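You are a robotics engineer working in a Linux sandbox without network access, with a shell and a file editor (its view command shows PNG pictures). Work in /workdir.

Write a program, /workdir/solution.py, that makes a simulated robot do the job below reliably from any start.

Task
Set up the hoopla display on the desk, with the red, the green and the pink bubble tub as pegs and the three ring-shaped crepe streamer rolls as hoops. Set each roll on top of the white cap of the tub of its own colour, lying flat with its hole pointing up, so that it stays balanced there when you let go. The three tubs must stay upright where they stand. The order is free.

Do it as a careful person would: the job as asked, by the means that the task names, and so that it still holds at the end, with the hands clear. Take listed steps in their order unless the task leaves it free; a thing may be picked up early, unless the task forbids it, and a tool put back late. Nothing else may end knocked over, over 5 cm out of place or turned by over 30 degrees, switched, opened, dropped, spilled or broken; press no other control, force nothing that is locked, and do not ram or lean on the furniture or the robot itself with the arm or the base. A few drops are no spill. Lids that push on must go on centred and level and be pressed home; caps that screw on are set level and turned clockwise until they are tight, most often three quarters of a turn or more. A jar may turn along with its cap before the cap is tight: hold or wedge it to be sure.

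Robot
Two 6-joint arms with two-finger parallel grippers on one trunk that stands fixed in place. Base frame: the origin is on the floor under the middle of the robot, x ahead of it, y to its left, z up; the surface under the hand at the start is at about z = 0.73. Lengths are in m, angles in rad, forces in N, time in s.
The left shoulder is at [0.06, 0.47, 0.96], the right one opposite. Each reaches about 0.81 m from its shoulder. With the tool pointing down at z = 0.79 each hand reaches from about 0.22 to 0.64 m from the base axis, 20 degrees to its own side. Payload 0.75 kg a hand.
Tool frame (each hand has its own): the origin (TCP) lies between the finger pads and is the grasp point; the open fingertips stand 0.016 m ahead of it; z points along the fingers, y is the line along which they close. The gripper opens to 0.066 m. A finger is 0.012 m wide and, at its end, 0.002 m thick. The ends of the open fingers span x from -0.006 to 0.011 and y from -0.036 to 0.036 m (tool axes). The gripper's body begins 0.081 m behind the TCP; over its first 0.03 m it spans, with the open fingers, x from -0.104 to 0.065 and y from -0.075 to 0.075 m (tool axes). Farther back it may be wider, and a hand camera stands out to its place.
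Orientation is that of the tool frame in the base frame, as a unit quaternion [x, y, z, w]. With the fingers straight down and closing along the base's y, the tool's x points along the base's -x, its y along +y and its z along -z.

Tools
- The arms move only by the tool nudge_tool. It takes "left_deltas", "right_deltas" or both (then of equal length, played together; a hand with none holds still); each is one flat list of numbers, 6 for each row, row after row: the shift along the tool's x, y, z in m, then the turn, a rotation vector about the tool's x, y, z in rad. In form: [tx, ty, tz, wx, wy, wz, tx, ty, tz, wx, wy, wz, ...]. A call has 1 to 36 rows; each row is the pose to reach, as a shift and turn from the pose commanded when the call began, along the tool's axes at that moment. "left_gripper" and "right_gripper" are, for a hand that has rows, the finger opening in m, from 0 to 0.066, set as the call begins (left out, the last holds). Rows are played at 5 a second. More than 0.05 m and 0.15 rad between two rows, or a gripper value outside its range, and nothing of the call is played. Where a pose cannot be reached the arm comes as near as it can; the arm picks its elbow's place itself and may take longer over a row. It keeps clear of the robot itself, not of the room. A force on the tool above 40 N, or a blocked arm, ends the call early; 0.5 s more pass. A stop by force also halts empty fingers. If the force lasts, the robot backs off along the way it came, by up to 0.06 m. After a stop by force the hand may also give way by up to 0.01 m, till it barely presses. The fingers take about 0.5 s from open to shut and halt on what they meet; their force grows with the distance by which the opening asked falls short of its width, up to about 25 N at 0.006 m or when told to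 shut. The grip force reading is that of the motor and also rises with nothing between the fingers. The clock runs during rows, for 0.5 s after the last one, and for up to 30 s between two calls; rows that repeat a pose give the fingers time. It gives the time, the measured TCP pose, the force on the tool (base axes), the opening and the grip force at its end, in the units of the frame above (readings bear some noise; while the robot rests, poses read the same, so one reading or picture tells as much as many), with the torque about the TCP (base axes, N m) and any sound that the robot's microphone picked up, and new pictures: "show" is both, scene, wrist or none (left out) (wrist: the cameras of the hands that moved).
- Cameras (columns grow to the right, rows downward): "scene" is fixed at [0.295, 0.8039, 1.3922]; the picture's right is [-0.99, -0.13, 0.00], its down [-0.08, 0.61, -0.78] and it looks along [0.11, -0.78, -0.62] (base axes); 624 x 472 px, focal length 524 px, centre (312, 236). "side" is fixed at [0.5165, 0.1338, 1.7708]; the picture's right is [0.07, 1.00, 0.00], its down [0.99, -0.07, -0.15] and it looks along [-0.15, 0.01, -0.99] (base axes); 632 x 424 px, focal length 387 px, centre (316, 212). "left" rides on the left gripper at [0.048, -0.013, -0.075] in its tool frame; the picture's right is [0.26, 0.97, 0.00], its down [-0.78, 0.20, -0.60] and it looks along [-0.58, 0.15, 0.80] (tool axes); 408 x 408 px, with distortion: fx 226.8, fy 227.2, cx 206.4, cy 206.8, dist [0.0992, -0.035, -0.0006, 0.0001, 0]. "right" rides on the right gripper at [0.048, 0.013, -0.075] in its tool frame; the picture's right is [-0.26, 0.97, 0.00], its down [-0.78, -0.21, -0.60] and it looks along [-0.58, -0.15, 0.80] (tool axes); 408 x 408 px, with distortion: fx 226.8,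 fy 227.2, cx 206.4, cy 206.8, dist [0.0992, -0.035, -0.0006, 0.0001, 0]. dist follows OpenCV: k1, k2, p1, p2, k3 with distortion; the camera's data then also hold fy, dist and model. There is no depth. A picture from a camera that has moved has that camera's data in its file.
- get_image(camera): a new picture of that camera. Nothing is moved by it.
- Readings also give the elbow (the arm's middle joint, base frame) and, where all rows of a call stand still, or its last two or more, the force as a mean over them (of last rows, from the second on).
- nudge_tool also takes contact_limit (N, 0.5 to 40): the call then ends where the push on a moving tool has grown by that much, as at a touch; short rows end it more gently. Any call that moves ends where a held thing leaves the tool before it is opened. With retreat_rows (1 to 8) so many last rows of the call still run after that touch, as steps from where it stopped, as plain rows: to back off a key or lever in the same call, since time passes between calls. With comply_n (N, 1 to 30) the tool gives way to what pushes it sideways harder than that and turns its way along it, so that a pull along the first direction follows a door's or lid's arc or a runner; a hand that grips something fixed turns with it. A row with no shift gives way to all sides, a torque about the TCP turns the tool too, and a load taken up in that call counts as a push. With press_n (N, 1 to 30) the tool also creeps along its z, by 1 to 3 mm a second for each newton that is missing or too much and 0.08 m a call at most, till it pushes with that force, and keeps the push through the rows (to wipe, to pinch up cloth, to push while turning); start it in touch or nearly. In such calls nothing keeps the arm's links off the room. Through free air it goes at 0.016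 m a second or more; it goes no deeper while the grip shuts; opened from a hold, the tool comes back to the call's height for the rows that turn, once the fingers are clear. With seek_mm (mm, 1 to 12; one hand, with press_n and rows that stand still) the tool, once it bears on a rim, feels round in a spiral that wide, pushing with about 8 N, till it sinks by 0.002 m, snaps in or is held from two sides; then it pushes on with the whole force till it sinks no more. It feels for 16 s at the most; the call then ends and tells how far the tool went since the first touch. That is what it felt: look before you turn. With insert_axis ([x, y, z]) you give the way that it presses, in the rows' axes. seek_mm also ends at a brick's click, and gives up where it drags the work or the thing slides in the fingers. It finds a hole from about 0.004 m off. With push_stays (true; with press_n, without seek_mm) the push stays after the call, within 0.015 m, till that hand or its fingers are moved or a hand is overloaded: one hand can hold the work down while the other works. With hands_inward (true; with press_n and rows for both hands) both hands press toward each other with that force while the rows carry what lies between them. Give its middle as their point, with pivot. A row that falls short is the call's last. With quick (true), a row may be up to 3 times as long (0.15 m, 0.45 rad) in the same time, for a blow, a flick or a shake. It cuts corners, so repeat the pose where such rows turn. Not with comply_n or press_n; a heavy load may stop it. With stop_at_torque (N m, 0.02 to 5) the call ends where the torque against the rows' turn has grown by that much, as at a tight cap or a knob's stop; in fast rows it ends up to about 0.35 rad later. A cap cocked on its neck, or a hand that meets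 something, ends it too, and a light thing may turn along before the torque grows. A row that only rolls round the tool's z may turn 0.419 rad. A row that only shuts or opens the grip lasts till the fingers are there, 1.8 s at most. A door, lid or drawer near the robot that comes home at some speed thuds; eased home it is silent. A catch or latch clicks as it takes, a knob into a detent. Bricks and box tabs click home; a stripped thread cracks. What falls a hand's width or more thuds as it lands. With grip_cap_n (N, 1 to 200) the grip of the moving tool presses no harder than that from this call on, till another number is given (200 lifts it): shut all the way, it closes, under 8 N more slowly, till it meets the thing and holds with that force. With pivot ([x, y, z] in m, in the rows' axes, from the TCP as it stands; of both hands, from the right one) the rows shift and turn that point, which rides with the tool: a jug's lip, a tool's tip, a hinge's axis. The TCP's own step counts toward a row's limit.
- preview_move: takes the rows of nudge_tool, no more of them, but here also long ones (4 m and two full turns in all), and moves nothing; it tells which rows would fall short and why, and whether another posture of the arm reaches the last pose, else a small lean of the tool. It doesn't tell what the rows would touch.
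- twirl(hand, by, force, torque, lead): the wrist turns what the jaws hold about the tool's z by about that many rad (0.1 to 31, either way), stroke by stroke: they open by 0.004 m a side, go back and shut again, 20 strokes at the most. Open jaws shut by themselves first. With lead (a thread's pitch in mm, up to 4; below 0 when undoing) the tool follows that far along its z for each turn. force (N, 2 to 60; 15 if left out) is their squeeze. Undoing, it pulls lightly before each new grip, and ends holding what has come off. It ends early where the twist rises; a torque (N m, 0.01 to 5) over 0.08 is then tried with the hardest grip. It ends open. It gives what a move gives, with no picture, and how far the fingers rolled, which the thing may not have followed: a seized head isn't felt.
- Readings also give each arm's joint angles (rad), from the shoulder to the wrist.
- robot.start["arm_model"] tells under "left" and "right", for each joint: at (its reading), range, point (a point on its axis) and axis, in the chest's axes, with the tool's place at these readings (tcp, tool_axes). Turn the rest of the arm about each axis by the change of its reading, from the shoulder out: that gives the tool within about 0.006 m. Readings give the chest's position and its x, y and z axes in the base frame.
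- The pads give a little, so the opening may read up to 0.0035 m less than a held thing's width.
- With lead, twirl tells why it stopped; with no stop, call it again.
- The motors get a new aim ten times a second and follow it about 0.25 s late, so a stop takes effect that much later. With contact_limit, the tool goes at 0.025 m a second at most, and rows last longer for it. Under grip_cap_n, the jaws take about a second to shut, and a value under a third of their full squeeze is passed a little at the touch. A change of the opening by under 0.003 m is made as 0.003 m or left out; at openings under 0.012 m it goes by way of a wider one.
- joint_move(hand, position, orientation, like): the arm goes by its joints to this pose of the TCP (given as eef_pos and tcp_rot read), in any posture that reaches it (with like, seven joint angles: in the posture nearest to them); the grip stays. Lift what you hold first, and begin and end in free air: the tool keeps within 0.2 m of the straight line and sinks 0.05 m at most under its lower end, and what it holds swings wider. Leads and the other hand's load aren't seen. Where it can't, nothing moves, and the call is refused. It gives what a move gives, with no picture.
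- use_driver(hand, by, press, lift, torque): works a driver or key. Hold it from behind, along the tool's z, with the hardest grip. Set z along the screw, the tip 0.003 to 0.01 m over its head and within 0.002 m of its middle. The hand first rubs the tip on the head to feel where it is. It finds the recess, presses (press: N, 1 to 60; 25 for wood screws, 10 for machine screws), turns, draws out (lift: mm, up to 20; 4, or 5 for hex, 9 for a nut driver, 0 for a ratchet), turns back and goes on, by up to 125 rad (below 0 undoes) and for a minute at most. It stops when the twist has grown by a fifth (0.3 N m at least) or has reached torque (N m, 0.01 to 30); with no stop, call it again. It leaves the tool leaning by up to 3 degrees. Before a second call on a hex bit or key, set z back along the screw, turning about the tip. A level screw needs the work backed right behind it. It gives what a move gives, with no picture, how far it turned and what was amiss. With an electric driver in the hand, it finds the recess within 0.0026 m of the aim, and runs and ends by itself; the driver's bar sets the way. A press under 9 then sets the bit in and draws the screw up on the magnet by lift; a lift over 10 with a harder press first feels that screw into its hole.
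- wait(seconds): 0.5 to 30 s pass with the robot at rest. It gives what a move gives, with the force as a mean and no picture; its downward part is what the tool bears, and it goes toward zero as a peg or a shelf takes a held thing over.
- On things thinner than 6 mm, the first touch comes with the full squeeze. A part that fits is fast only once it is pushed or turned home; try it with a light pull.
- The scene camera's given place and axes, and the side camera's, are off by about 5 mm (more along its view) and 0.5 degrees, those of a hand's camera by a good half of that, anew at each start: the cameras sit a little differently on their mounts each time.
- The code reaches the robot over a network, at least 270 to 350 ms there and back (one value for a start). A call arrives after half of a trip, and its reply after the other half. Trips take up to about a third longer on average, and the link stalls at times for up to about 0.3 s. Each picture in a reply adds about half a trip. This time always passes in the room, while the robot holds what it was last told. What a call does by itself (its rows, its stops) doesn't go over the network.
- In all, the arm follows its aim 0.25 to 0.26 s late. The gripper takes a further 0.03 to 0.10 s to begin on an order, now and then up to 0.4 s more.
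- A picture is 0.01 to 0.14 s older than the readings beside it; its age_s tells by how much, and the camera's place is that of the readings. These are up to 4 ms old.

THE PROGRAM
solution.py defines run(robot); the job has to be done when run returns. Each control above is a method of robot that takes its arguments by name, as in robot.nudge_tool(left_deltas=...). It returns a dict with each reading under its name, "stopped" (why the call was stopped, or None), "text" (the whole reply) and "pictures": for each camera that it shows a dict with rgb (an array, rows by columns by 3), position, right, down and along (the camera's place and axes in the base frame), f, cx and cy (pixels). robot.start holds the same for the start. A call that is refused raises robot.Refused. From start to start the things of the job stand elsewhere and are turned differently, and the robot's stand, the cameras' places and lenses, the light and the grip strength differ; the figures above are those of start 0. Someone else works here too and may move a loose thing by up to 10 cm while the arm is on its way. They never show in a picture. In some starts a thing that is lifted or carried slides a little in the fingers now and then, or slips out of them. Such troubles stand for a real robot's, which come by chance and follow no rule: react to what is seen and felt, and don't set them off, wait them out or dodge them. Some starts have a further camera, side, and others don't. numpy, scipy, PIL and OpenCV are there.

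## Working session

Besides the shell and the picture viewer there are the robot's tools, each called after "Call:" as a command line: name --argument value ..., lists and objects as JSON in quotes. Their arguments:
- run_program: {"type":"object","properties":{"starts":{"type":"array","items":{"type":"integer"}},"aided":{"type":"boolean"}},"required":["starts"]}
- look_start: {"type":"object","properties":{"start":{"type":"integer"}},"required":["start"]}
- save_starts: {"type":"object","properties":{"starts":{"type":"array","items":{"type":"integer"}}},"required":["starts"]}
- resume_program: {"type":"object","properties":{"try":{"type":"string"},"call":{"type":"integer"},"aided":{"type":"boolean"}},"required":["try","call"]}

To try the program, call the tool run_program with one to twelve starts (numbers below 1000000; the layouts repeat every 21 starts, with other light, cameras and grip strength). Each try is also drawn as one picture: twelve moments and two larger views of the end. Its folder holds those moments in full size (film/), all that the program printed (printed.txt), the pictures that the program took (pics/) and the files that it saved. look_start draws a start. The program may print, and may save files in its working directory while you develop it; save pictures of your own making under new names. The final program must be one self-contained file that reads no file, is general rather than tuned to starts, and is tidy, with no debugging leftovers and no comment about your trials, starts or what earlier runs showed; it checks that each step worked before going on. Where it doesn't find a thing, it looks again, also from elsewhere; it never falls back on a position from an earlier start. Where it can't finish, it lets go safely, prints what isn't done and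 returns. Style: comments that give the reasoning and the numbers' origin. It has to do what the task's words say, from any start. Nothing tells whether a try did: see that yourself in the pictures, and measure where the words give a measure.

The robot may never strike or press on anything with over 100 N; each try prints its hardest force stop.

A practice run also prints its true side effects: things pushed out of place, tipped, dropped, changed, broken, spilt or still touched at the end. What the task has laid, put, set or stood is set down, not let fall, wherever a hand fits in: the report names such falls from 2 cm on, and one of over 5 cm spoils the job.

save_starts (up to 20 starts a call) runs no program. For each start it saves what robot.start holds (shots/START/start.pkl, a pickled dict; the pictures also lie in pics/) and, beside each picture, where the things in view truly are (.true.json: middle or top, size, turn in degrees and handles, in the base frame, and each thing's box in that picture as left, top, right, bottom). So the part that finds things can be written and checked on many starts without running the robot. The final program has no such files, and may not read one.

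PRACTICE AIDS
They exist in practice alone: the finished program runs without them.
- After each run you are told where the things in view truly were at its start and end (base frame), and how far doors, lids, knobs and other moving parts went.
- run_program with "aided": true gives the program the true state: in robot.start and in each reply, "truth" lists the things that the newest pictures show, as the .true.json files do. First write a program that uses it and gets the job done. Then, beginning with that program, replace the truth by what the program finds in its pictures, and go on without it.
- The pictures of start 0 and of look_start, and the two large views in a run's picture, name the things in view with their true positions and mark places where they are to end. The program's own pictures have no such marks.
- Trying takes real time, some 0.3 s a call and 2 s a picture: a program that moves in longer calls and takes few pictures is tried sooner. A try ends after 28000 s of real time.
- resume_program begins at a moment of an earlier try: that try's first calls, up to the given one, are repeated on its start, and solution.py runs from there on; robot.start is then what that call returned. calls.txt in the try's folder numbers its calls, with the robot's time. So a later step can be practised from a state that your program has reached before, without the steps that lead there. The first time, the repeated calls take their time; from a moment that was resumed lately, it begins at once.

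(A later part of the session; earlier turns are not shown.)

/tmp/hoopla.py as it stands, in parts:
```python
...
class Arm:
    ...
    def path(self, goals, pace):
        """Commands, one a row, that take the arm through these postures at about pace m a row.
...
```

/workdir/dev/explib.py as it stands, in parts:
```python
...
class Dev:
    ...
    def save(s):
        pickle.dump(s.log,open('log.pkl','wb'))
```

Call:
run_program --starts '[465000,725275,347915,310710,428529,885999,497942,806444,260569,744289,436501]' --aided false

```text
start 465000: the program ran to its end; ended at 166 s after 56 calls; force stops 0; side effects: none; picture: runs/023_start465000/film.png
truly, at the start (base frame, m): crepe streamer roll middle [0.566, 0.31, 0.752], turned -123.0 degrees; bubble tub middle [0.493, 0.223, 0.782], turned -121.0 degrees; crepe streamer roll middle [0.474, 0.057, 0.752], turned -96.0 degrees; bubble tub middle [0.663, 0.132, 0.782], turned -113.0 degrees; crepe streamer roll middle [0.371, -0.249, 0.752], turned 133.0 degrees; bubble tub middle [0.563, -0.184, 0.782], turned 93.0 degrees
truly, at the end (base frame, m): crepe streamer roll middle [0.494, 0.224, 0.857], turned -119.0 degrees; bubble tub middle [0.493, 0.223, 0.782], turned -121.0 degrees; crepe streamer roll middle [0.662, 0.133, 0.857], turned -77.0 degrees; bubble tub middle [0.663, 0.132, 0.782], turned -113.0 degrees; crepe streamer roll middle [0.564, -0.184, 0.857], turned 131.0 degrees; bubble tub middle [0.563, -0.184, 0.782], turned 93.0 degrees
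truly, parts that move: second chair seat turns from 0 (shut) to 360 (open) degrees: 0 at the start, 0 to 0 on the way, 0 at the end
All three rolls stand on their tubs.

start 725275: the program ran to its end; ended at 165 s after 56 calls; force stops 0; side effects: none; picture: runs/023_start725275/film.png
truly, at the start (base frame, m): crepe streamer roll middle [0.476, 0.026, 0.752], turned -38.0 degrees; bubble tub middle [0.346, 0.074, 0.782], turned -148.0 degrees; crepe streamer roll middle [0.409, -0.184, 0.752], turned 109.0 degrees; bubble tub middle [0.618, -0.156, 0.782], turned 165.0 degrees; crepe streamer roll middle [0.55, -0.241, 0.752], turned 167.0 degrees; bubble tub middle [0.668, -0.309, 0.782], turned 144.0 degrees; ribbon spool middle [0.67, 0.12, 0.743], turned -90.0 degrees
truly, at the end (base frame, m): crepe streamer roll middle [0.343, 0.074, 0.857], turned -25.0 degrees; bubble tub middle [0.346, 0.074, 0.782], turned -149.0 degrees; crepe streamer roll middle [0.62, -0.157, 0.857], turned 98.0 degrees; bubble tub middle [0.618, -0.156, 0.782], turned 165.0 degrees; crepe streamer roll middle [0.67, -0.307, 0.857], turned 156.0 degrees; bubble tub middle [0.668, -0.309, 0.782], turned 144.0 degrees
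truly, parts that move: second chair seat turns from 0 (shut) to 360 (open) degrees: 0 at the start, 0 to 0 on the way, 0 at the end
All three rolls stand on their tubs.

start 347915: the program ran to its end; ended at 189 s after 62 calls; force stops 0; side effects: none; picture: runs/023_start347915/film.png
truly, at the start (base frame, m): crepe streamer roll middle [0.522, 0.173, 0.752], turned 15.0 degrees; bubble tub middle [0.335, 0.069, 0.782], turned 52.0 degrees; crepe streamer roll middle [0.381, 0.204, 0.752], turned 99.0 degrees; bubble tub middle [0.642, 0.152, 0.782], turned -136.0 degrees; crepe streamer roll middle [0.323, -0.086, 0.752], turned 179.0 degrees; bubble tub middle [0.577, -0.158, 0.782], turned -106.0 degrees; ribbon spool middle [0.67, 0.3, 0.743], turned -90.0 degrees
truly, at the end (base frame, m): crepe streamer roll middle [0.334, 0.068, 0.857], turned -12.0 degrees; bubble tub middle [0.335, 0.069, 0.782], turned 52.0 degrees; crepe streamer roll middle [0.642, 0.15, 0.857], turned 116.0 degrees; bubble tub middle [0.642, 0.152, 0.782], turned -136.0 degrees; crepe streamer roll middle [0.577, -0.159, 0.857], turned 133.0 degrees; bubble tub middle [0.577, -0.158, 0.782], turned -106.0 degrees
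truly, parts that move: second chair seat turns from 0 (shut) to 360 (open) degrees: 0 at the start, 0 to 0 on the way, 0 at the end
Planning anew: what the hand was making for has been moved.
Planning anew: the way in is not as free as it seemed.
All three rolls stand on their tubs.

start 310710: the program ran to its end; ended at 172 s after 59 calls; force stops 0; side effects: none; picture: runs/023_start310710/film.png
truly, at the start (base frame, m): crepe streamer roll middle [0.45, 0.359, 0.752], turned -52.0 degrees; bubble tub middle [0.528, 0.169, 0.782], turned -173.0 degrees; crepe streamer roll middle [0.38, 0.08, 0.752], turned 49.0 degrees; bubble tub middle [0.633, 0.136, 0.782], turned -126.0 degrees; crepe streamer roll middle [0.389, -0.148, 0.752], turned 74.0 degrees; bubble tub middle [0.551, 0.064, 0.782], turned 111.0 degrees
truly, at the end (base frame, m): crepe streamer roll middle [0.53, 0.168, 0.857], turned -70.0 degrees; bubble tub middle [0.528, 0.169, 0.782], turned -173.0 degrees; crepe streamer roll middle [0.633, 0.135, 0.857], turned 68.0 degrees; bubble tub middle [0.633, 0.136, 0.782], turned -126.0 degrees; crepe streamer roll middle [0.548, 0.063, 0.857], turned 97.0 degrees; bubble tub middle [0.551, 0.064, 0.782], turned 111.0 degrees
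truly, parts that move: second chair seat turns from 0 (shut) to 360 (open) degrees: 0 at the start, 0 to 0 on the way, 0 at the end
All three rolls stand on their tubs.

start 428529: the program ran to its end; ended at 186 s after 60 calls; force stops 0; side effects: none; picture: runs/023_start428529/film.png
truly, at the start (base frame, m): crepe streamer roll middle [0.299, 0.155, 0.752], turned -79.0 degrees; bubble tub middle [0.295, -0.002, 0.782], turned 110.0 degrees; crepe streamer roll middle [0.33, -0.087, 0.752], turned -119.0 degrees; bubble tub middle [0.408, -0.086, 0.782], turned 116.0 degrees; crepe streamer roll middle [0.412, -0.293, 0.752], turned -149.0 degrees; bubble tub middle [0.483, -0.177, 0.782], turned -50.0 degrees; ribbon spool middle [0.543, 0.16, 0.743], turned -90.0 degrees
truly, at the end (base frame, m): crepe streamer roll middle [0.294, -0.003, 0.857], turned 37.0 degrees; bubble tub middle [0.295, -0.002, 0.782], turned 110.0 degrees; crepe streamer roll middle [0.407, -0.085, 0.857], turned -125.0 degrees; bubble tub middle [0.408, -0.086, 0.782], turned 116.0 degrees; crepe streamer roll middle [0.483, -0.177, 0.857], turned -139.0 degrees; bubble tub middle [0.483, -0.177, 0.782], turned -50.0 degrees
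truly, parts that move: second chair seat turns from 0 (shut) to 360 (open) degrees: 0 at the start, 0 to 0 on the way, 0 at the end
All three rolls stand on their tubs.

start 885999: the program ran to its end; ended at 181 s after 61 calls; force stops 0; side effects: none; picture: runs/023_start885999/film.png
truly, at the start (base frame, m): crepe streamer roll middle [0.589, 0.306, 0.752], turned 97.0 degrees; bubble tub middle [0.489, 0.201, 0.782], turned -174.0 degrees; crepe streamer roll middle [0.377, 0.078, 0.752], turned -134.0 degrees; bubble tub middle [0.61, -0.04, 0.782], turned -166.0 degrees; crepe streamer roll middle [0.577, -0.248, 0.752], turned -97.0 degrees; bubble tub middle [0.523, -0.066, 0.782], turned 56.0 degrees
truly, at the end (base frame, m): crepe streamer roll middle [0.489, 0.2, 0.857], turned 82.0 degrees; bubble tub middle [0.489, 0.201, 0.782], turned -174.0 degrees; crepe streamer roll middle [0.609, -0.043, 0.857], turned -151.0 degrees; bubble tub middle [0.61, -0.04, 0.782], turned -166.0 degrees; crepe streamer roll middle [0.522, -0.066, 0.857], turned -78.0 degrees; bubble tub middle [0.523, -0.066, 0.782], turned 56.0 degrees
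truly, parts that move: second chair seat turns from 0 (shut) to 360 (open) degrees: 0 at the start, 0 to 0 on the way, 0 at the end
All three rolls stand on their tubs.

start 497942: the program ran to its end; ended at 239 s after 76 calls; force stops 0; side effects: none; picture: runs/023_start497942/film.png
truly, at the start (base frame, m): crepe streamer roll middle [0.475, 0.11, 0.752], turned -4.0 degrees; bubble tub middle [0.374, 0.058, 0.782], turned -110.0 degrees; crepe streamer roll middle [0.295, -0.012, 0.752], turned -16.0 degrees; bubble tub middle [0.581, 0.075, 0.782], turned 81.0 degrees; crepe streamer roll middle [0.363, -0.122, 0.752], turned -157.0 degrees; bubble tub middle [0.617, -0.179, 0.782], turned 45.0 degrees
truly, at the end (base frame, m): crepe streamer roll middle [0.373, 0.056, 0.857], turned -21.0 degrees; bubble tub middle [0.374, 0.058, 0.782], turned -110.0 degrees; crepe streamer roll middle [0.581, 0.076, 0.857], turned -38.0 degrees; bubble tub middle [0.581, 0.075, 0.782], turned 81.0 degrees; crepe streamer roll middle [0.617, -0.179, 0.857], turned 178.0 degrees; bubble tub middle [0.617, -0.179, 0.782], turned 45.0 degrees
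Planning anew: what the hand was making for has been moved.
All three rolls stand on their tubs.

start 806444: the program ran to its end; ended at 175 s after 60 calls; force stops 0; side effects: none; picture: runs/023_start806444/film.png
truly, at the start (base frame, m): crepe streamer roll middle [0.517, 0.086, 0.752], turned 44.0 degrees; bubble tub middle [0.38, 0.117, 0.782], turned 172.0 degrees; crepe streamer roll middle [0.496, -0.188, 0.752], turned -155.0 degrees; bubble tub middle [0.579, 0.008, 0.782], turned 94.0 degrees; crepe streamer roll middle [0.454, -0.376, 0.752], turned 146.0 degrees; bubble tub middle [0.657, -0.327, 0.782], turned 49.0 degrees; ribbon spool middle [0.67, 0.134, 0.743], turned -90.0 degrees
truly, at the end (base frame, m): crepe streamer roll middle [0.379, 0.118, 0.857], turned 71.0 degrees; bubble tub middle [0.38, 0.117, 0.782], turned 172.0 degrees; crepe streamer roll middle [0.575, 0.009, 0.857], turned -138.0 degrees; bubble tub middle [0.579, 0.008, 0.782], turned 94.0 degrees; crepe streamer roll middle [0.657, -0.327, 0.857], turned 146.0 degrees; bubble tub middle [0.657, -0.327, 0.782], turned 49.0 degrees
truly, parts that move: second chair seat turns from 0 (shut) to 360 (open) degrees: 0 at the start, 0 to 0 on the way, 0 at the end
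All three rolls stand on their tubs.

start 260569: the program ran to its end; ended at 182 s after 60 calls; force stops 0; side effects: none; picture: runs/023_start260569/film.png
truly, at the start (base frame, m): crepe streamer roll middle [0.415, 0.228, 0.752], turned 108.0 degrees; bubble tub middle [0.349, 0.094, 0.782], turned -11.0 degrees; crepe streamer roll middle [0.371, -0.078, 0.752], turned 0.0 degrees; bubble tub middle [0.493, 0.051, 0.782], turned 89.0 degrees; crepe streamer roll middle [0.434, -0.159, 0.752], turned 80.0 degrees; bubble tub middle [0.607, -0.135, 0.782], turned -179.0 degrees; ribbon spool middle [0.554, 0.21, 0.743], turned -90.0 degrees
truly, at the end (base frame, m): crepe streamer roll middle [0.348, 0.094, 0.857], turned 91.0 degrees; bubble tub middle [0.349, 0.094, 0.782], turned -11.0 degrees; crepe streamer roll middle [0.492, 0.052, 0.857], turned 17.0 degrees; bubble tub middle [0.493, 0.051, 0.782], turned 88.0 degrees; crepe streamer roll middle [0.607, -0.137, 0.857], turned 74.0 degrees; bubble tub middle [0.607, -0.135, 0.782], turned -179.0 degrees
truly, parts that move: second chair seat turns from 0 (shut) to 360 (open) degrees: 0 at the start, 0 to 0 on the way, 0 at the end
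All three rolls stand on their tubs.

start 744289: the program ran to its end; ended at 191 s after 59 calls; force stops 0; side effects: none; picture: runs/023_start744289/film.png
truly, at the start (base frame, m): crepe streamer roll middle [0.388, 0.2, 0.752], turned -168.0 degrees; bubble tub middle [0.463, 0.031, 0.782], turned -130.0 degrees; crepe streamer roll middle [0.42, -0.051, 0.752], turned -151.0 degrees; bubble tub middle [0.65, -0.101, 0.782], turned -41.0 degrees; crepe streamer roll middle [0.287, -0.165, 0.752], turned 168.0 degrees; bubble tub middle [0.527, -0.126, 0.782], turned 22.0 degrees
truly, at the end (base frame, m): crepe streamer roll middle [0.463, 0.03, 0.857], turned -179.0 degrees; bubble tub middle [0.463, 0.031, 0.782], turned -129.0 degrees; crepe streamer roll middle [0.65, -0.104, 0.857], turned -169.0 degrees; bubble tub middle [0.65, -0.101, 0.782], turned -41.0 degrees; crepe streamer roll middle [0.527, -0.126, 0.857], turned 35.0 degrees; bubble tub middle [0.527, -0.126, 0.782], turned 22.0 degrees
All three rolls stand on their tubs.

start 436501: the program ran to its end; ended at 206 s after 65 calls; force stops 0; side effects: none; picture: runs/023_start436501/film.png
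truly, at the start (base frame, m): crepe streamer roll middle [0.391, 0.198, 0.752], turned -78.0 degrees; bubble tub middle [0.268, 0.226, 0.782], turned 115.0 degrees; crepe streamer roll middle [0.325, -0.083, 0.752], turned 48.0 degrees; bubble tub middle [0.356, 0.035, 0.782], turned 13.0 degrees; crepe streamer roll middle [0.303, -0.196, 0.752], turned 33.0 degrees; bubble tub middle [0.419, -0.127, 0.782], turned -89.0 degrees; ribbon spool middle [0.546, 0.21, 0.743], turned -90.0 degrees
truly, at the end (base frame, m): crepe streamer roll middle [0.266, 0.224, 0.857], turned 163.0 degrees; bubble tub middle [0.268, 0.226, 0.782], turned 115.0 degrees; crepe streamer roll middle [0.356, 0.035, 0.857], turned 24.0 degrees; bubble tub middle [0.356, 0.035, 0.782], turned 13.0 degrees; crepe streamer roll middle [0.421, -0.127, 0.857], turned -48.0 degrees; bubble tub middle [0.419, -0.127, 0.782], turned -89.0 degrees
Planning anew: what the hand was making for has been moved.
Planning anew: what the hand was making for has been moved.
All three rolls stand on their tubs.
```

View /workdir/runs/023_start347915/film.png

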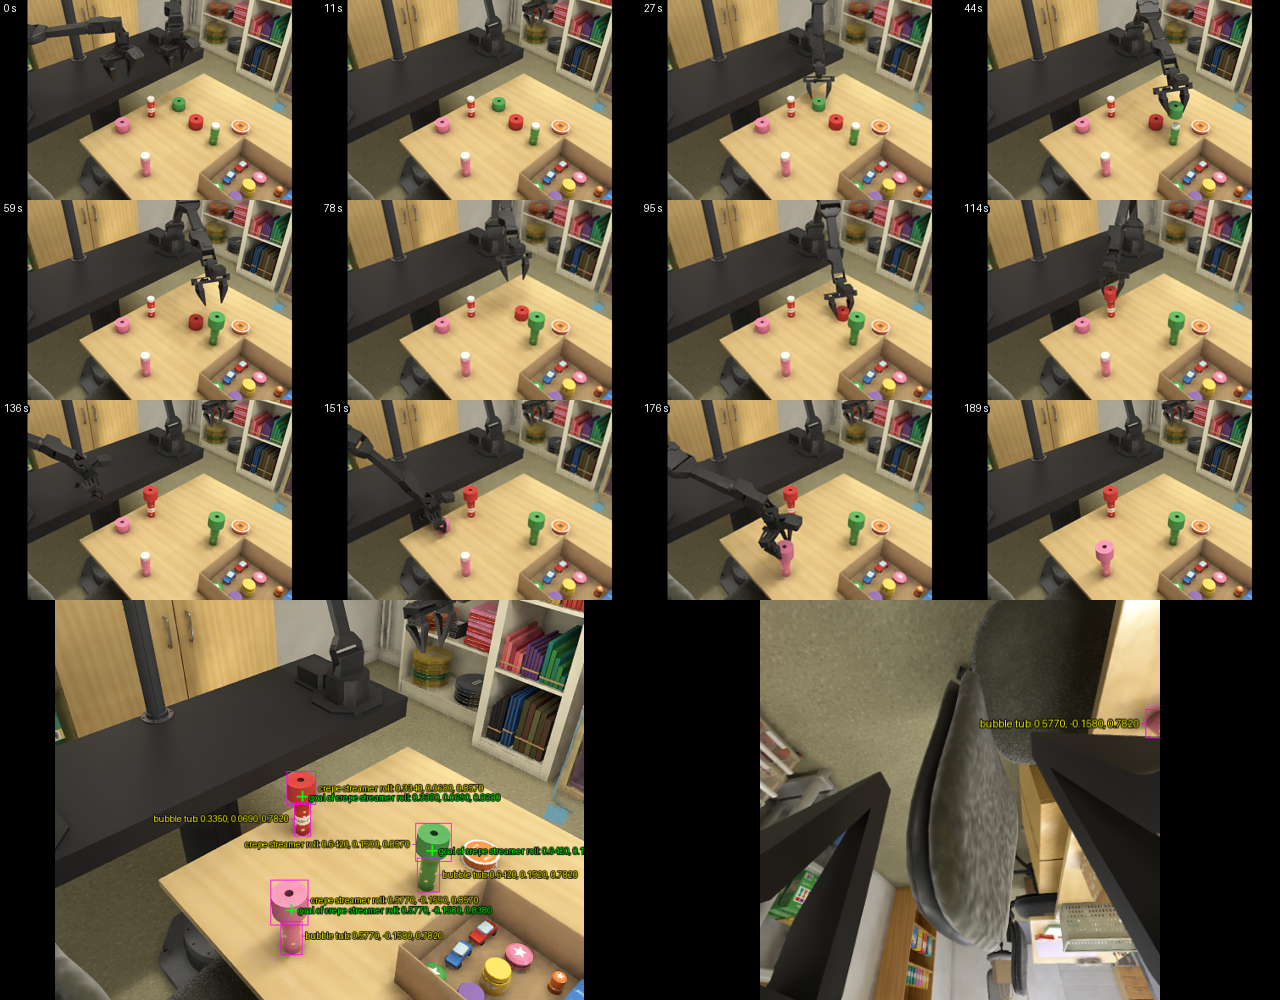

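Call:
run_program --starts '[696286,574880,582846,657447,736252,113273,758957,286024,857801,375507]' --aided false

```text
start 696286: the program ran to its end; ended at 203 s after 63 calls; force stops 0; side effects: none; picture: runs/024_start696286/film.png
truly, at the start (base frame, m): crepe streamer roll middle [0.478, 0.01, 0.752], turned -124.0 degrees; bubble tub middle [0.384, -0.097, 0.782], turned 28.0 degrees; crepe streamer roll middle [0.491, -0.137, 0.752], turned -1.0 degrees; bubble tub middle [0.596, -0.083, 0.782], turned 149.0 degrees; crepe streamer roll middle [0.427, -0.238, 0.752], turned -34.0 degrees; bubble tub middle [0.601, -0.303, 0.782], turned 173.0 degrees; ribbon spool middle [0.72, 0.093, 0.743], turned -90.0 degrees
truly, at the end (base frame, m): crepe streamer roll middle [0.384, -0.097, 0.857], turned -138.0 degrees; bubble tub middle [0.384, -0.097, 0.782], turned 28.0 degrees; crepe streamer roll middle [0.594, -0.081, 0.857], turned -79.0 degrees; bubble tub middle [0.596, -0.083, 0.782], turned 149.0 degrees; crepe streamer roll middle [0.601, -0.303, 0.857], turned -48.0 degrees; bubble tub middle [0.601, -0.303, 0.782], turned 173.0 degrees
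truly, parts that move: second chair seat turns from 0 (shut) to 360 (open) degrees: 0 at the start, 0 to 0 on the way, 0 at the end
Planning anew: what the hand was making for has been moved.
All three rolls stand on their tubs.

start 574880: the program ran to its end; ended at 185 s after 61 calls; force stops 0; side effects: none; picture: runs/024_start574880/film.png
truly, at the start (base frame, m): crepe streamer roll middle [0.468, -0.004, 0.752], turned 163.0 degrees; bubble tub middle [0.318, 0.212, 0.782], turned -47.0 degrees; crepe streamer roll middle [0.33, 0.109, 0.752], turned 105.0 degrees; bubble tub middle [0.54, 0.076, 0.782], turned -179.0 degrees; crepe streamer roll middle [0.407, -0.193, 0.752], turned -144.0 degrees; bubble tub middle [0.577, -0.04, 0.782], turned -81.0 degrees; ribbon spool middle [0.575, 0.21, 0.743], turned -90.0 degrees
truly, at the end (base frame, m): crepe streamer roll middle [0.316, 0.209, 0.857], turned 132.0 degrees; bubble tub middle [0.318, 0.212, 0.782], turned -47.0 degrees; crepe streamer roll middle [0.541, 0.076, 0.857], turned 0.0 degrees; bubble tub middle [0.54, 0.076, 0.782], turned -179.0 degrees; crepe streamer roll middle [0.578, -0.04, 0.857], turned -143.0 degrees; bubble tub middle [0.577, -0.04, 0.782], turned -81.0 degrees
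truly, parts that move: second chair seat turns from 0 (shut) to 360 (open) degrees: 0 at the start, 0 to 0 on the way, 0 at the end
All three rolls stand on their tubs.

start 582846: the program ran to its end; ended at 251 s after 78 calls; force stops 0; side effects: none; picture: runs/024_start582846/film.png
truly, at the start (base frame, m): crepe streamer roll middle [0.488, 0.082, 0.752], turned 21.0 degrees; bubble tub middle [0.524, -0.102, 0.782], turned 70.0 degrees; crepe streamer roll middle [0.484, -0.197, 0.752], turned -77.0 degrees; bubble tub middle [0.572, -0.196, 0.782], turned -175.0 degrees; crepe streamer roll middle [0.342, -0.251, 0.752], turned -94.0 degrees; bubble tub middle [0.667, -0.303, 0.782], turned 91.0 degrees; ribbon spool middle [0.67, 0.077, 0.743], turned -90.0 degrees
truly, at the end (base frame, m): crepe streamer roll middle [0.526, -0.103, 0.857], turned -23.0 degrees; bubble tub middle [0.524, -0.102, 0.782], turned 70.0 degrees; crepe streamer roll middle [0.572, -0.195, 0.857], turned -79.0 degrees; bubble tub middle [0.572, -0.196, 0.782], turned -175.0 degrees; crepe streamer roll middle [0.667, -0.302, 0.857], turned -115.0 degrees; bubble tub middle [0.667, -0.303, 0.782], turned 91.0 degrees
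truly, parts that move: second chair seat turns from 0 (shut) to 360 (open) degrees: 0 at the start, 0 to 0 on the way, 0 at the end
Planning anew: what the hand was making for has been moved.
All three rolls stand on their tubs.

start 657447: the program ran to its end; ended at 250 s after 79 calls; force stops 0; side effects: none; picture: runs/024_start657447/film.png
truly, at the start (base frame, m): crepe streamer roll middle [0.398, 0.245, 0.752], turned 22.0 degrees; bubble tub middle [0.328, 0.385, 0.782], turned -93.0 degrees; crepe streamer roll middle [0.401, 0.093, 0.752], turned 45.0 degrees; bubble tub middle [0.701, 0.217, 0.782], turned -141.0 degrees; crepe streamer roll middle [0.49, -0.157, 0.752], turned -45.0 degrees; bubble tub middle [0.544, 0.106, 0.782], turned -176.0 degrees; ribbon spool middle [0.67, 0.376, 0.743], turned -90.0 degrees
truly, at the end (base frame, m): crepe streamer roll middle [0.327, 0.387, 0.857], turned 40.0 degrees; bubble tub middle [0.328, 0.385, 0.782], turned -93.0 degrees; crepe streamer roll middle [0.701, 0.216, 0.857], turned 70.0 degrees; bubble tub middle [0.701, 0.217, 0.782], turned -141.0 degrees; crepe streamer roll middle [0.543, 0.106, 0.857], turned -5.0 degrees; bubble tub middle [0.544, 0.106, 0.782], turned -176.0 degrees
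truly, parts that move: second chair seat turns from 0 (shut) to 360 (open) degrees: 0 at the start, 0 to 0 on the way, 0 at the end
Planning anew: what the hand was making for has been moved.
All three rolls stand on their tubs.

start 736252: the program ran to its end; ended at 167 s after 59 calls; force stops 0; side effects: none; picture: runs/024_start736252/film.png
truly, at the start (base frame, m): crepe streamer roll middle [0.565, -0.045, 0.752], turned 76.0 degrees; bubble tub middle [0.279, -0.158, 0.782], turned -96.0 degrees; crepe streamer roll middle [0.333, -0.334, 0.752], turned -117.0 degrees; bubble tub middle [0.564, -0.276, 0.782], turned 60.0 degrees; crepe streamer roll middle [0.478, -0.349, 0.752], turned 164.0 degrees; bubble tub middle [0.491, -0.265, 0.782], turned 54.0 degrees
truly, at the end (base frame, m): crepe streamer roll middle [0.277, -0.161, 0.857], turned 90.0 degrees; bubble tub middle [0.279, -0.158, 0.782], turned -96.0 degrees; crepe streamer roll middle [0.567, -0.28, 0.857], turned -121.0 degrees; bubble tub middle [0.564, -0.276, 0.782], turned 60.0 degrees; crepe streamer roll middle [0.491, -0.264, 0.857], turned 161.0 degrees; bubble tub middle [0.491, -0.265, 0.782], turned 54.0 degrees
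truly, parts that move: second chair seat turns from 0 (shut) to 360 (open) degrees: 0 at the start, 0 to 0 on the way, 0 at the end
All three rolls stand on their tubs.

start 113273: the program ran to its end; ended at 180 s after 60 calls; force stops 0; side effects: none; picture: runs/024_start113273/film.png
truly, at the start (base frame, m): crepe streamer roll middle [0.509, 0.042, 0.752], turned -50.0 degrees; bubble tub middle [0.371, -0.015, 0.782], turned 156.0 degrees; crepe streamer roll middle [0.48, -0.178, 0.752], turned 20.0 degrees; bubble tub middle [0.615, -0.102, 0.782], turned 23.0 degrees; crepe streamer roll middle [0.397, -0.388, 0.752], turned -98.0 degrees; bubble tub middle [0.547, -0.389, 0.782], turned 144.0 degrees; ribbon spool middle [0.67, 0.088, 0.743], turned -90.0 degrees
truly, at the end (base frame, m): crepe streamer roll middle [0.371, -0.014, 0.857], turned -71.0 degrees; bubble tub middle [0.371, -0.015, 0.782], turned 156.0 degrees; crepe streamer roll middle [0.615, -0.103, 0.857], turned 18.0 degrees; bubble tub middle [0.615, -0.102, 0.782], turned 23.0 degrees; crepe streamer roll middle [0.547, -0.389, 0.857], turned -100.0 degrees; bubble tub middle [0.547, -0.389, 0.782], turned 144.0 degrees
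truly, parts that move: second chair seat turns from 0 (shut) to 360 (open) degrees: 0 at the start, 0 to 0 on the way, 0 at the end
Planning anew: what the hand was making for has been moved.
All three rolls stand on their tubs.

start 758957: the program ran to its end; ended at 193 s after 66 calls; force stops 0; side effects: none; picture: runs/024_start758957/film.png
truly, at the start (base frame, m): crepe streamer roll middle [0.535, 0.037, 0.752], turned 82.0 degrees; bubble tub middle [0.289, 0.074, 0.782], turned 161.0 degrees; crepe streamer roll middle [0.337, -0.07, 0.752], turned 52.0 degrees; bubble tub middle [0.537, -0.056, 0.782], turned 65.0 degrees; crepe streamer roll middle [0.298, -0.337, 0.752], turned 69.0 degrees; bubble tub middle [0.469, -0.269, 0.782], turned -14.0 degrees; ribbon spool middle [0.54, 0.16, 0.743], turned -90.0 degrees
truly, at the end (base frame, m): crepe streamer roll middle [0.288, 0.074, 0.857], turned 100.0 degrees; bubble tub middle [0.289, 0.074, 0.782], turned 161.0 degrees; crepe streamer roll middle [0.537, -0.056, 0.857], turned 41.0 degrees; bubble tub middle [0.537, -0.056, 0.782], turned 65.0 degrees; crepe streamer roll middle [0.468, -0.268, 0.857], turned -45.0 degrees; bubble tub middle [0.469, -0.269, 0.782], turned -14.0 degrees
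truly, parts that move: second chair seat turns from 0 (shut) to 360 (open) degrees: 0 at the start, 0 to 0 on the way, 0 at the end
Planning anew: the red roll is not seen where it was.
All three rolls stand on their tubs.

start 286024: the program ran to its end; ended at 192 s after 60 calls; force stops 0; side effects: none; picture: runs/024_start286024/film.png
truly, at the start (base frame, m): crepe streamer roll middle [0.525, 0.221, 0.752], turned -81.0 degrees; bubble tub middle [0.434, 0.167, 0.782], turned 27.0 degrees; crepe streamer roll middle [0.361, -0.004, 0.752], turned -46.0 degrees; bubble tub middle [0.481, 0.012, 0.782], turned -127.0 degrees; crepe streamer roll middle [0.542, -0.218, 0.752], turned 84.0 degrees; bubble tub middle [0.612, -0.141, 0.782], turned 109.0 degrees; ribbon spool middle [0.72, 0.238, 0.743], turned -90.0 degrees
truly, at the end (base frame, m): crepe streamer roll middle [0.434, 0.169, 0.857], turned -38.0 degrees; bubble tub middle [0.434, 0.167, 0.782], turned 27.0 degrees; crepe streamer roll middle [0.483, 0.013, 0.857], turned -35.0 degrees; bubble tub middle [0.481, 0.012, 0.782], turned -127.0 degrees; crepe streamer roll middle [0.612, -0.142, 0.857], turned 91.0 degrees; bubble tub middle [0.612, -0.141, 0.782], turned 109.0 degrees
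truly, parts that move: second chair seat turns from 0 (shut) to 360 (open) degrees: 0 at the start, 0 to 0 on the way, 0 at the end
Planning anew: what the hand was making for has been moved.
All three rolls stand on their tubs.

start 857801: the program ran to its end; ended at 175 s after 60 calls; force stops 0; side effects: none; picture: runs/024_start857801/film.png
truly, at the start (base frame, m): crepe streamer roll middle [0.491, 0.158, 0.752], turned 103.0 degrees; bubble tub middle [0.379, 0.253, 0.782], turned 126.0 degrees; crepe streamer roll middle [0.374, 0.063, 0.752], turned -172.0 degrees; bubble tub middle [0.522, -0.019, 0.782], turned 78.0 degrees; crepe streamer roll middle [0.376, -0.061, 0.752], turned -7.0 degrees; bubble tub middle [0.653, -0.131, 0.782], turned 149.0 degrees
truly, at the end (base frame, m): crepe streamer roll middle [0.379, 0.252, 0.857], turned 24.0 degrees; bubble tub middle [0.379, 0.253, 0.782], turned 127.0 degrees; crepe streamer roll middle [0.522, -0.019, 0.857], turned 173.0 degrees; bubble tub middle [0.522, -0.019, 0.782], turned 78.0 degrees; crepe streamer roll middle [0.653, -0.132, 0.857], turned -34.0 degrees; bubble tub middle [0.653, -0.131, 0.782], turned 149.0 degrees
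All three rolls stand on their tubs.

start 375507: the program ran to its end; ended at 236 s after 74 calls; force stops 0; side effects: none; picture: runs/024_start375507/film.png
truly, at the start (base frame, m): crepe streamer roll middle [0.624, 0.119, 0.752], turned -90.0 degrees; bubble tub middle [0.486, -0.11, 0.782], turned 60.0 degrees; crepe streamer roll middle [0.378, -0.052, 0.752], turned 5.0 degrees; bubble tub middle [0.521, -0.05, 0.782], turned 79.0 degrees; crepe streamer roll middle [0.591, -0.435, 0.752], turned 152.0 degrees; bubble tub middle [0.641, -0.17, 0.782], turned 97.0 degrees
truly, at the end (base frame, m): crepe streamer roll middle [0.485, -0.112, 0.857], turned -128.0 degrees; bubble tub middle [0.486, -0.11, 0.782], turned 60.0 degrees; crepe streamer roll middle [0.523, -0.047, 0.857], turned -3.0 degrees; bubble tub middle [0.521, -0.05, 0.782], turned 79.0 degrees; crepe streamer roll middle [0.642, -0.169, 0.857], turned 177.0 degrees; bubble tub middle [0.641, -0.17, 0.782], turned 97.0 degrees
truly, parts that move: second chair seat turns from 0 (shut) to 360 (open) degrees: 0 at the start, 0 to 0 on the way, 0 at the end
All three rolls stand on their tubs.
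```

```bash
cd /workdir; ls runs/023_start465000 runs/023_start465000/film; python - <<'E'
import glob,os
from PIL import Image,ImageDraw
ds=sorted(glob.glob('runs/023_start*'))+sorted(glob.glob('runs/024_start*'))
W,H=400,300
for part,sel in enumerate((ds[:12],ds[12:])):
    sheet=Image.new('RGB',(W*4,H*3))
    for i,d in enumerate(sel):
        fs=sorted(glob.glob(d+'/film/*'))
        fs=[f for f in fs if f.endswith(('.png','.jpg'))]
        im=Image.open(fs[-1]).convert('RGB').resize((W,H))
        ImageDraw.Draw(im).text((4,4),os.path.basename(d)+' '+os.path.basename(fs[-1]),fill=(255,255,0))
        sheet.paste(im,(W*(i%4),H*(i//4)))
    sheet.save(f'pics/ends_unaided_{part}.png')
E
```

```text
runs/023_start465000:
calls.txt
film
film.png
pics
printed.txt
solution.py

runs/023_start465000/film:
00_0s.png
01_16s.png
02_25s.png
03_43s.png
04_65s.png
05_79s.png
06_92s.png
07_106s.png
08_121s.png
09_140s.png
10_151s.png
11_166s.png
```

View /workdir/pics/ends_unaided_0.png

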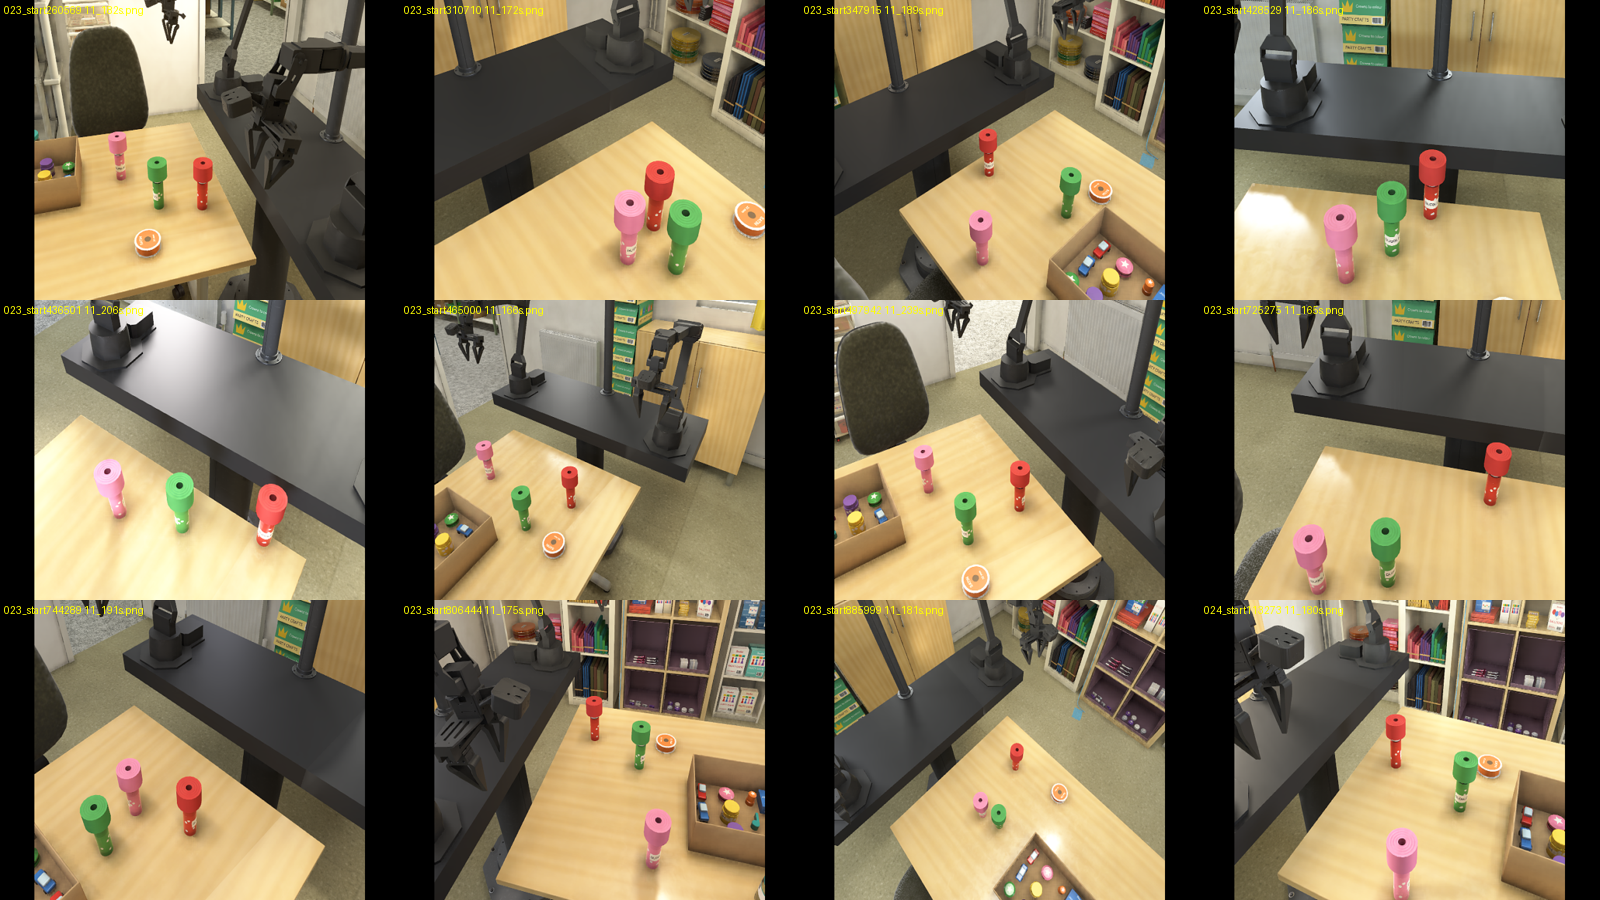

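View /workdir/pics/ends_unaided_1.png

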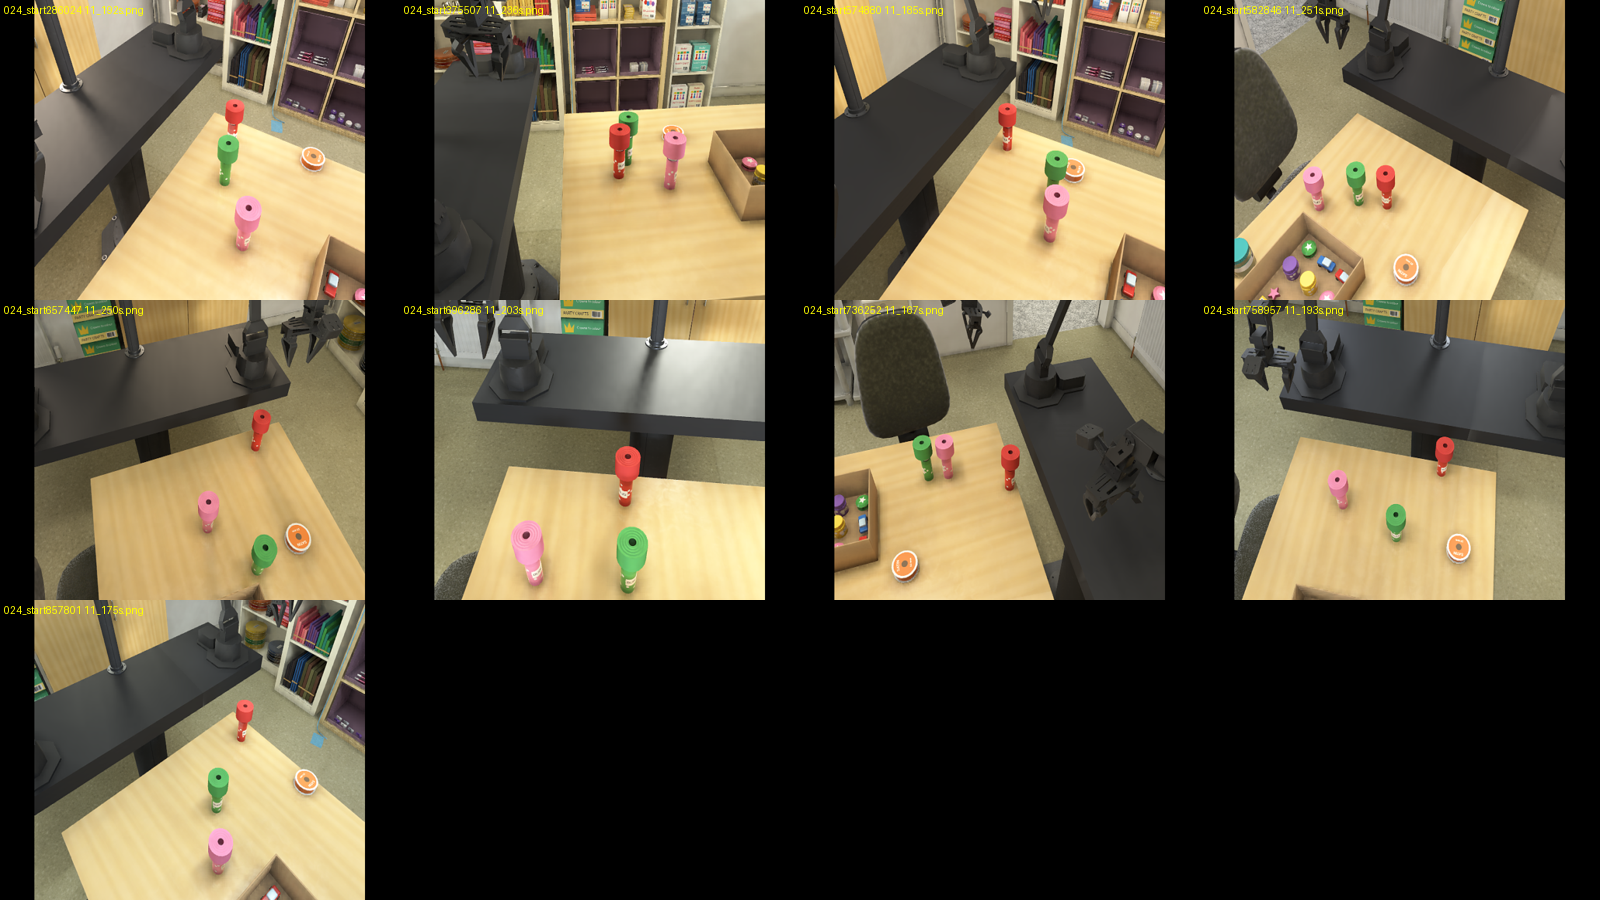

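```bash
cd /workdir; for d in runs/023_* runs/024_*; do cmp -s solution.py $d/solution.py || echo "differs: $d"; done; grep -l "Planning anew" runs/023_*/printed.txt runs/024_*/printed.txt | wc -l; grep -n "^import\|^from" solution.py; grep -c "^def run" solution.py
```

```text
9
8:import functools
9:import itertools
11:import cv2
12:import numpy as np
13:from numpy.lib.stride_tricks import sliding_window_view
1
```

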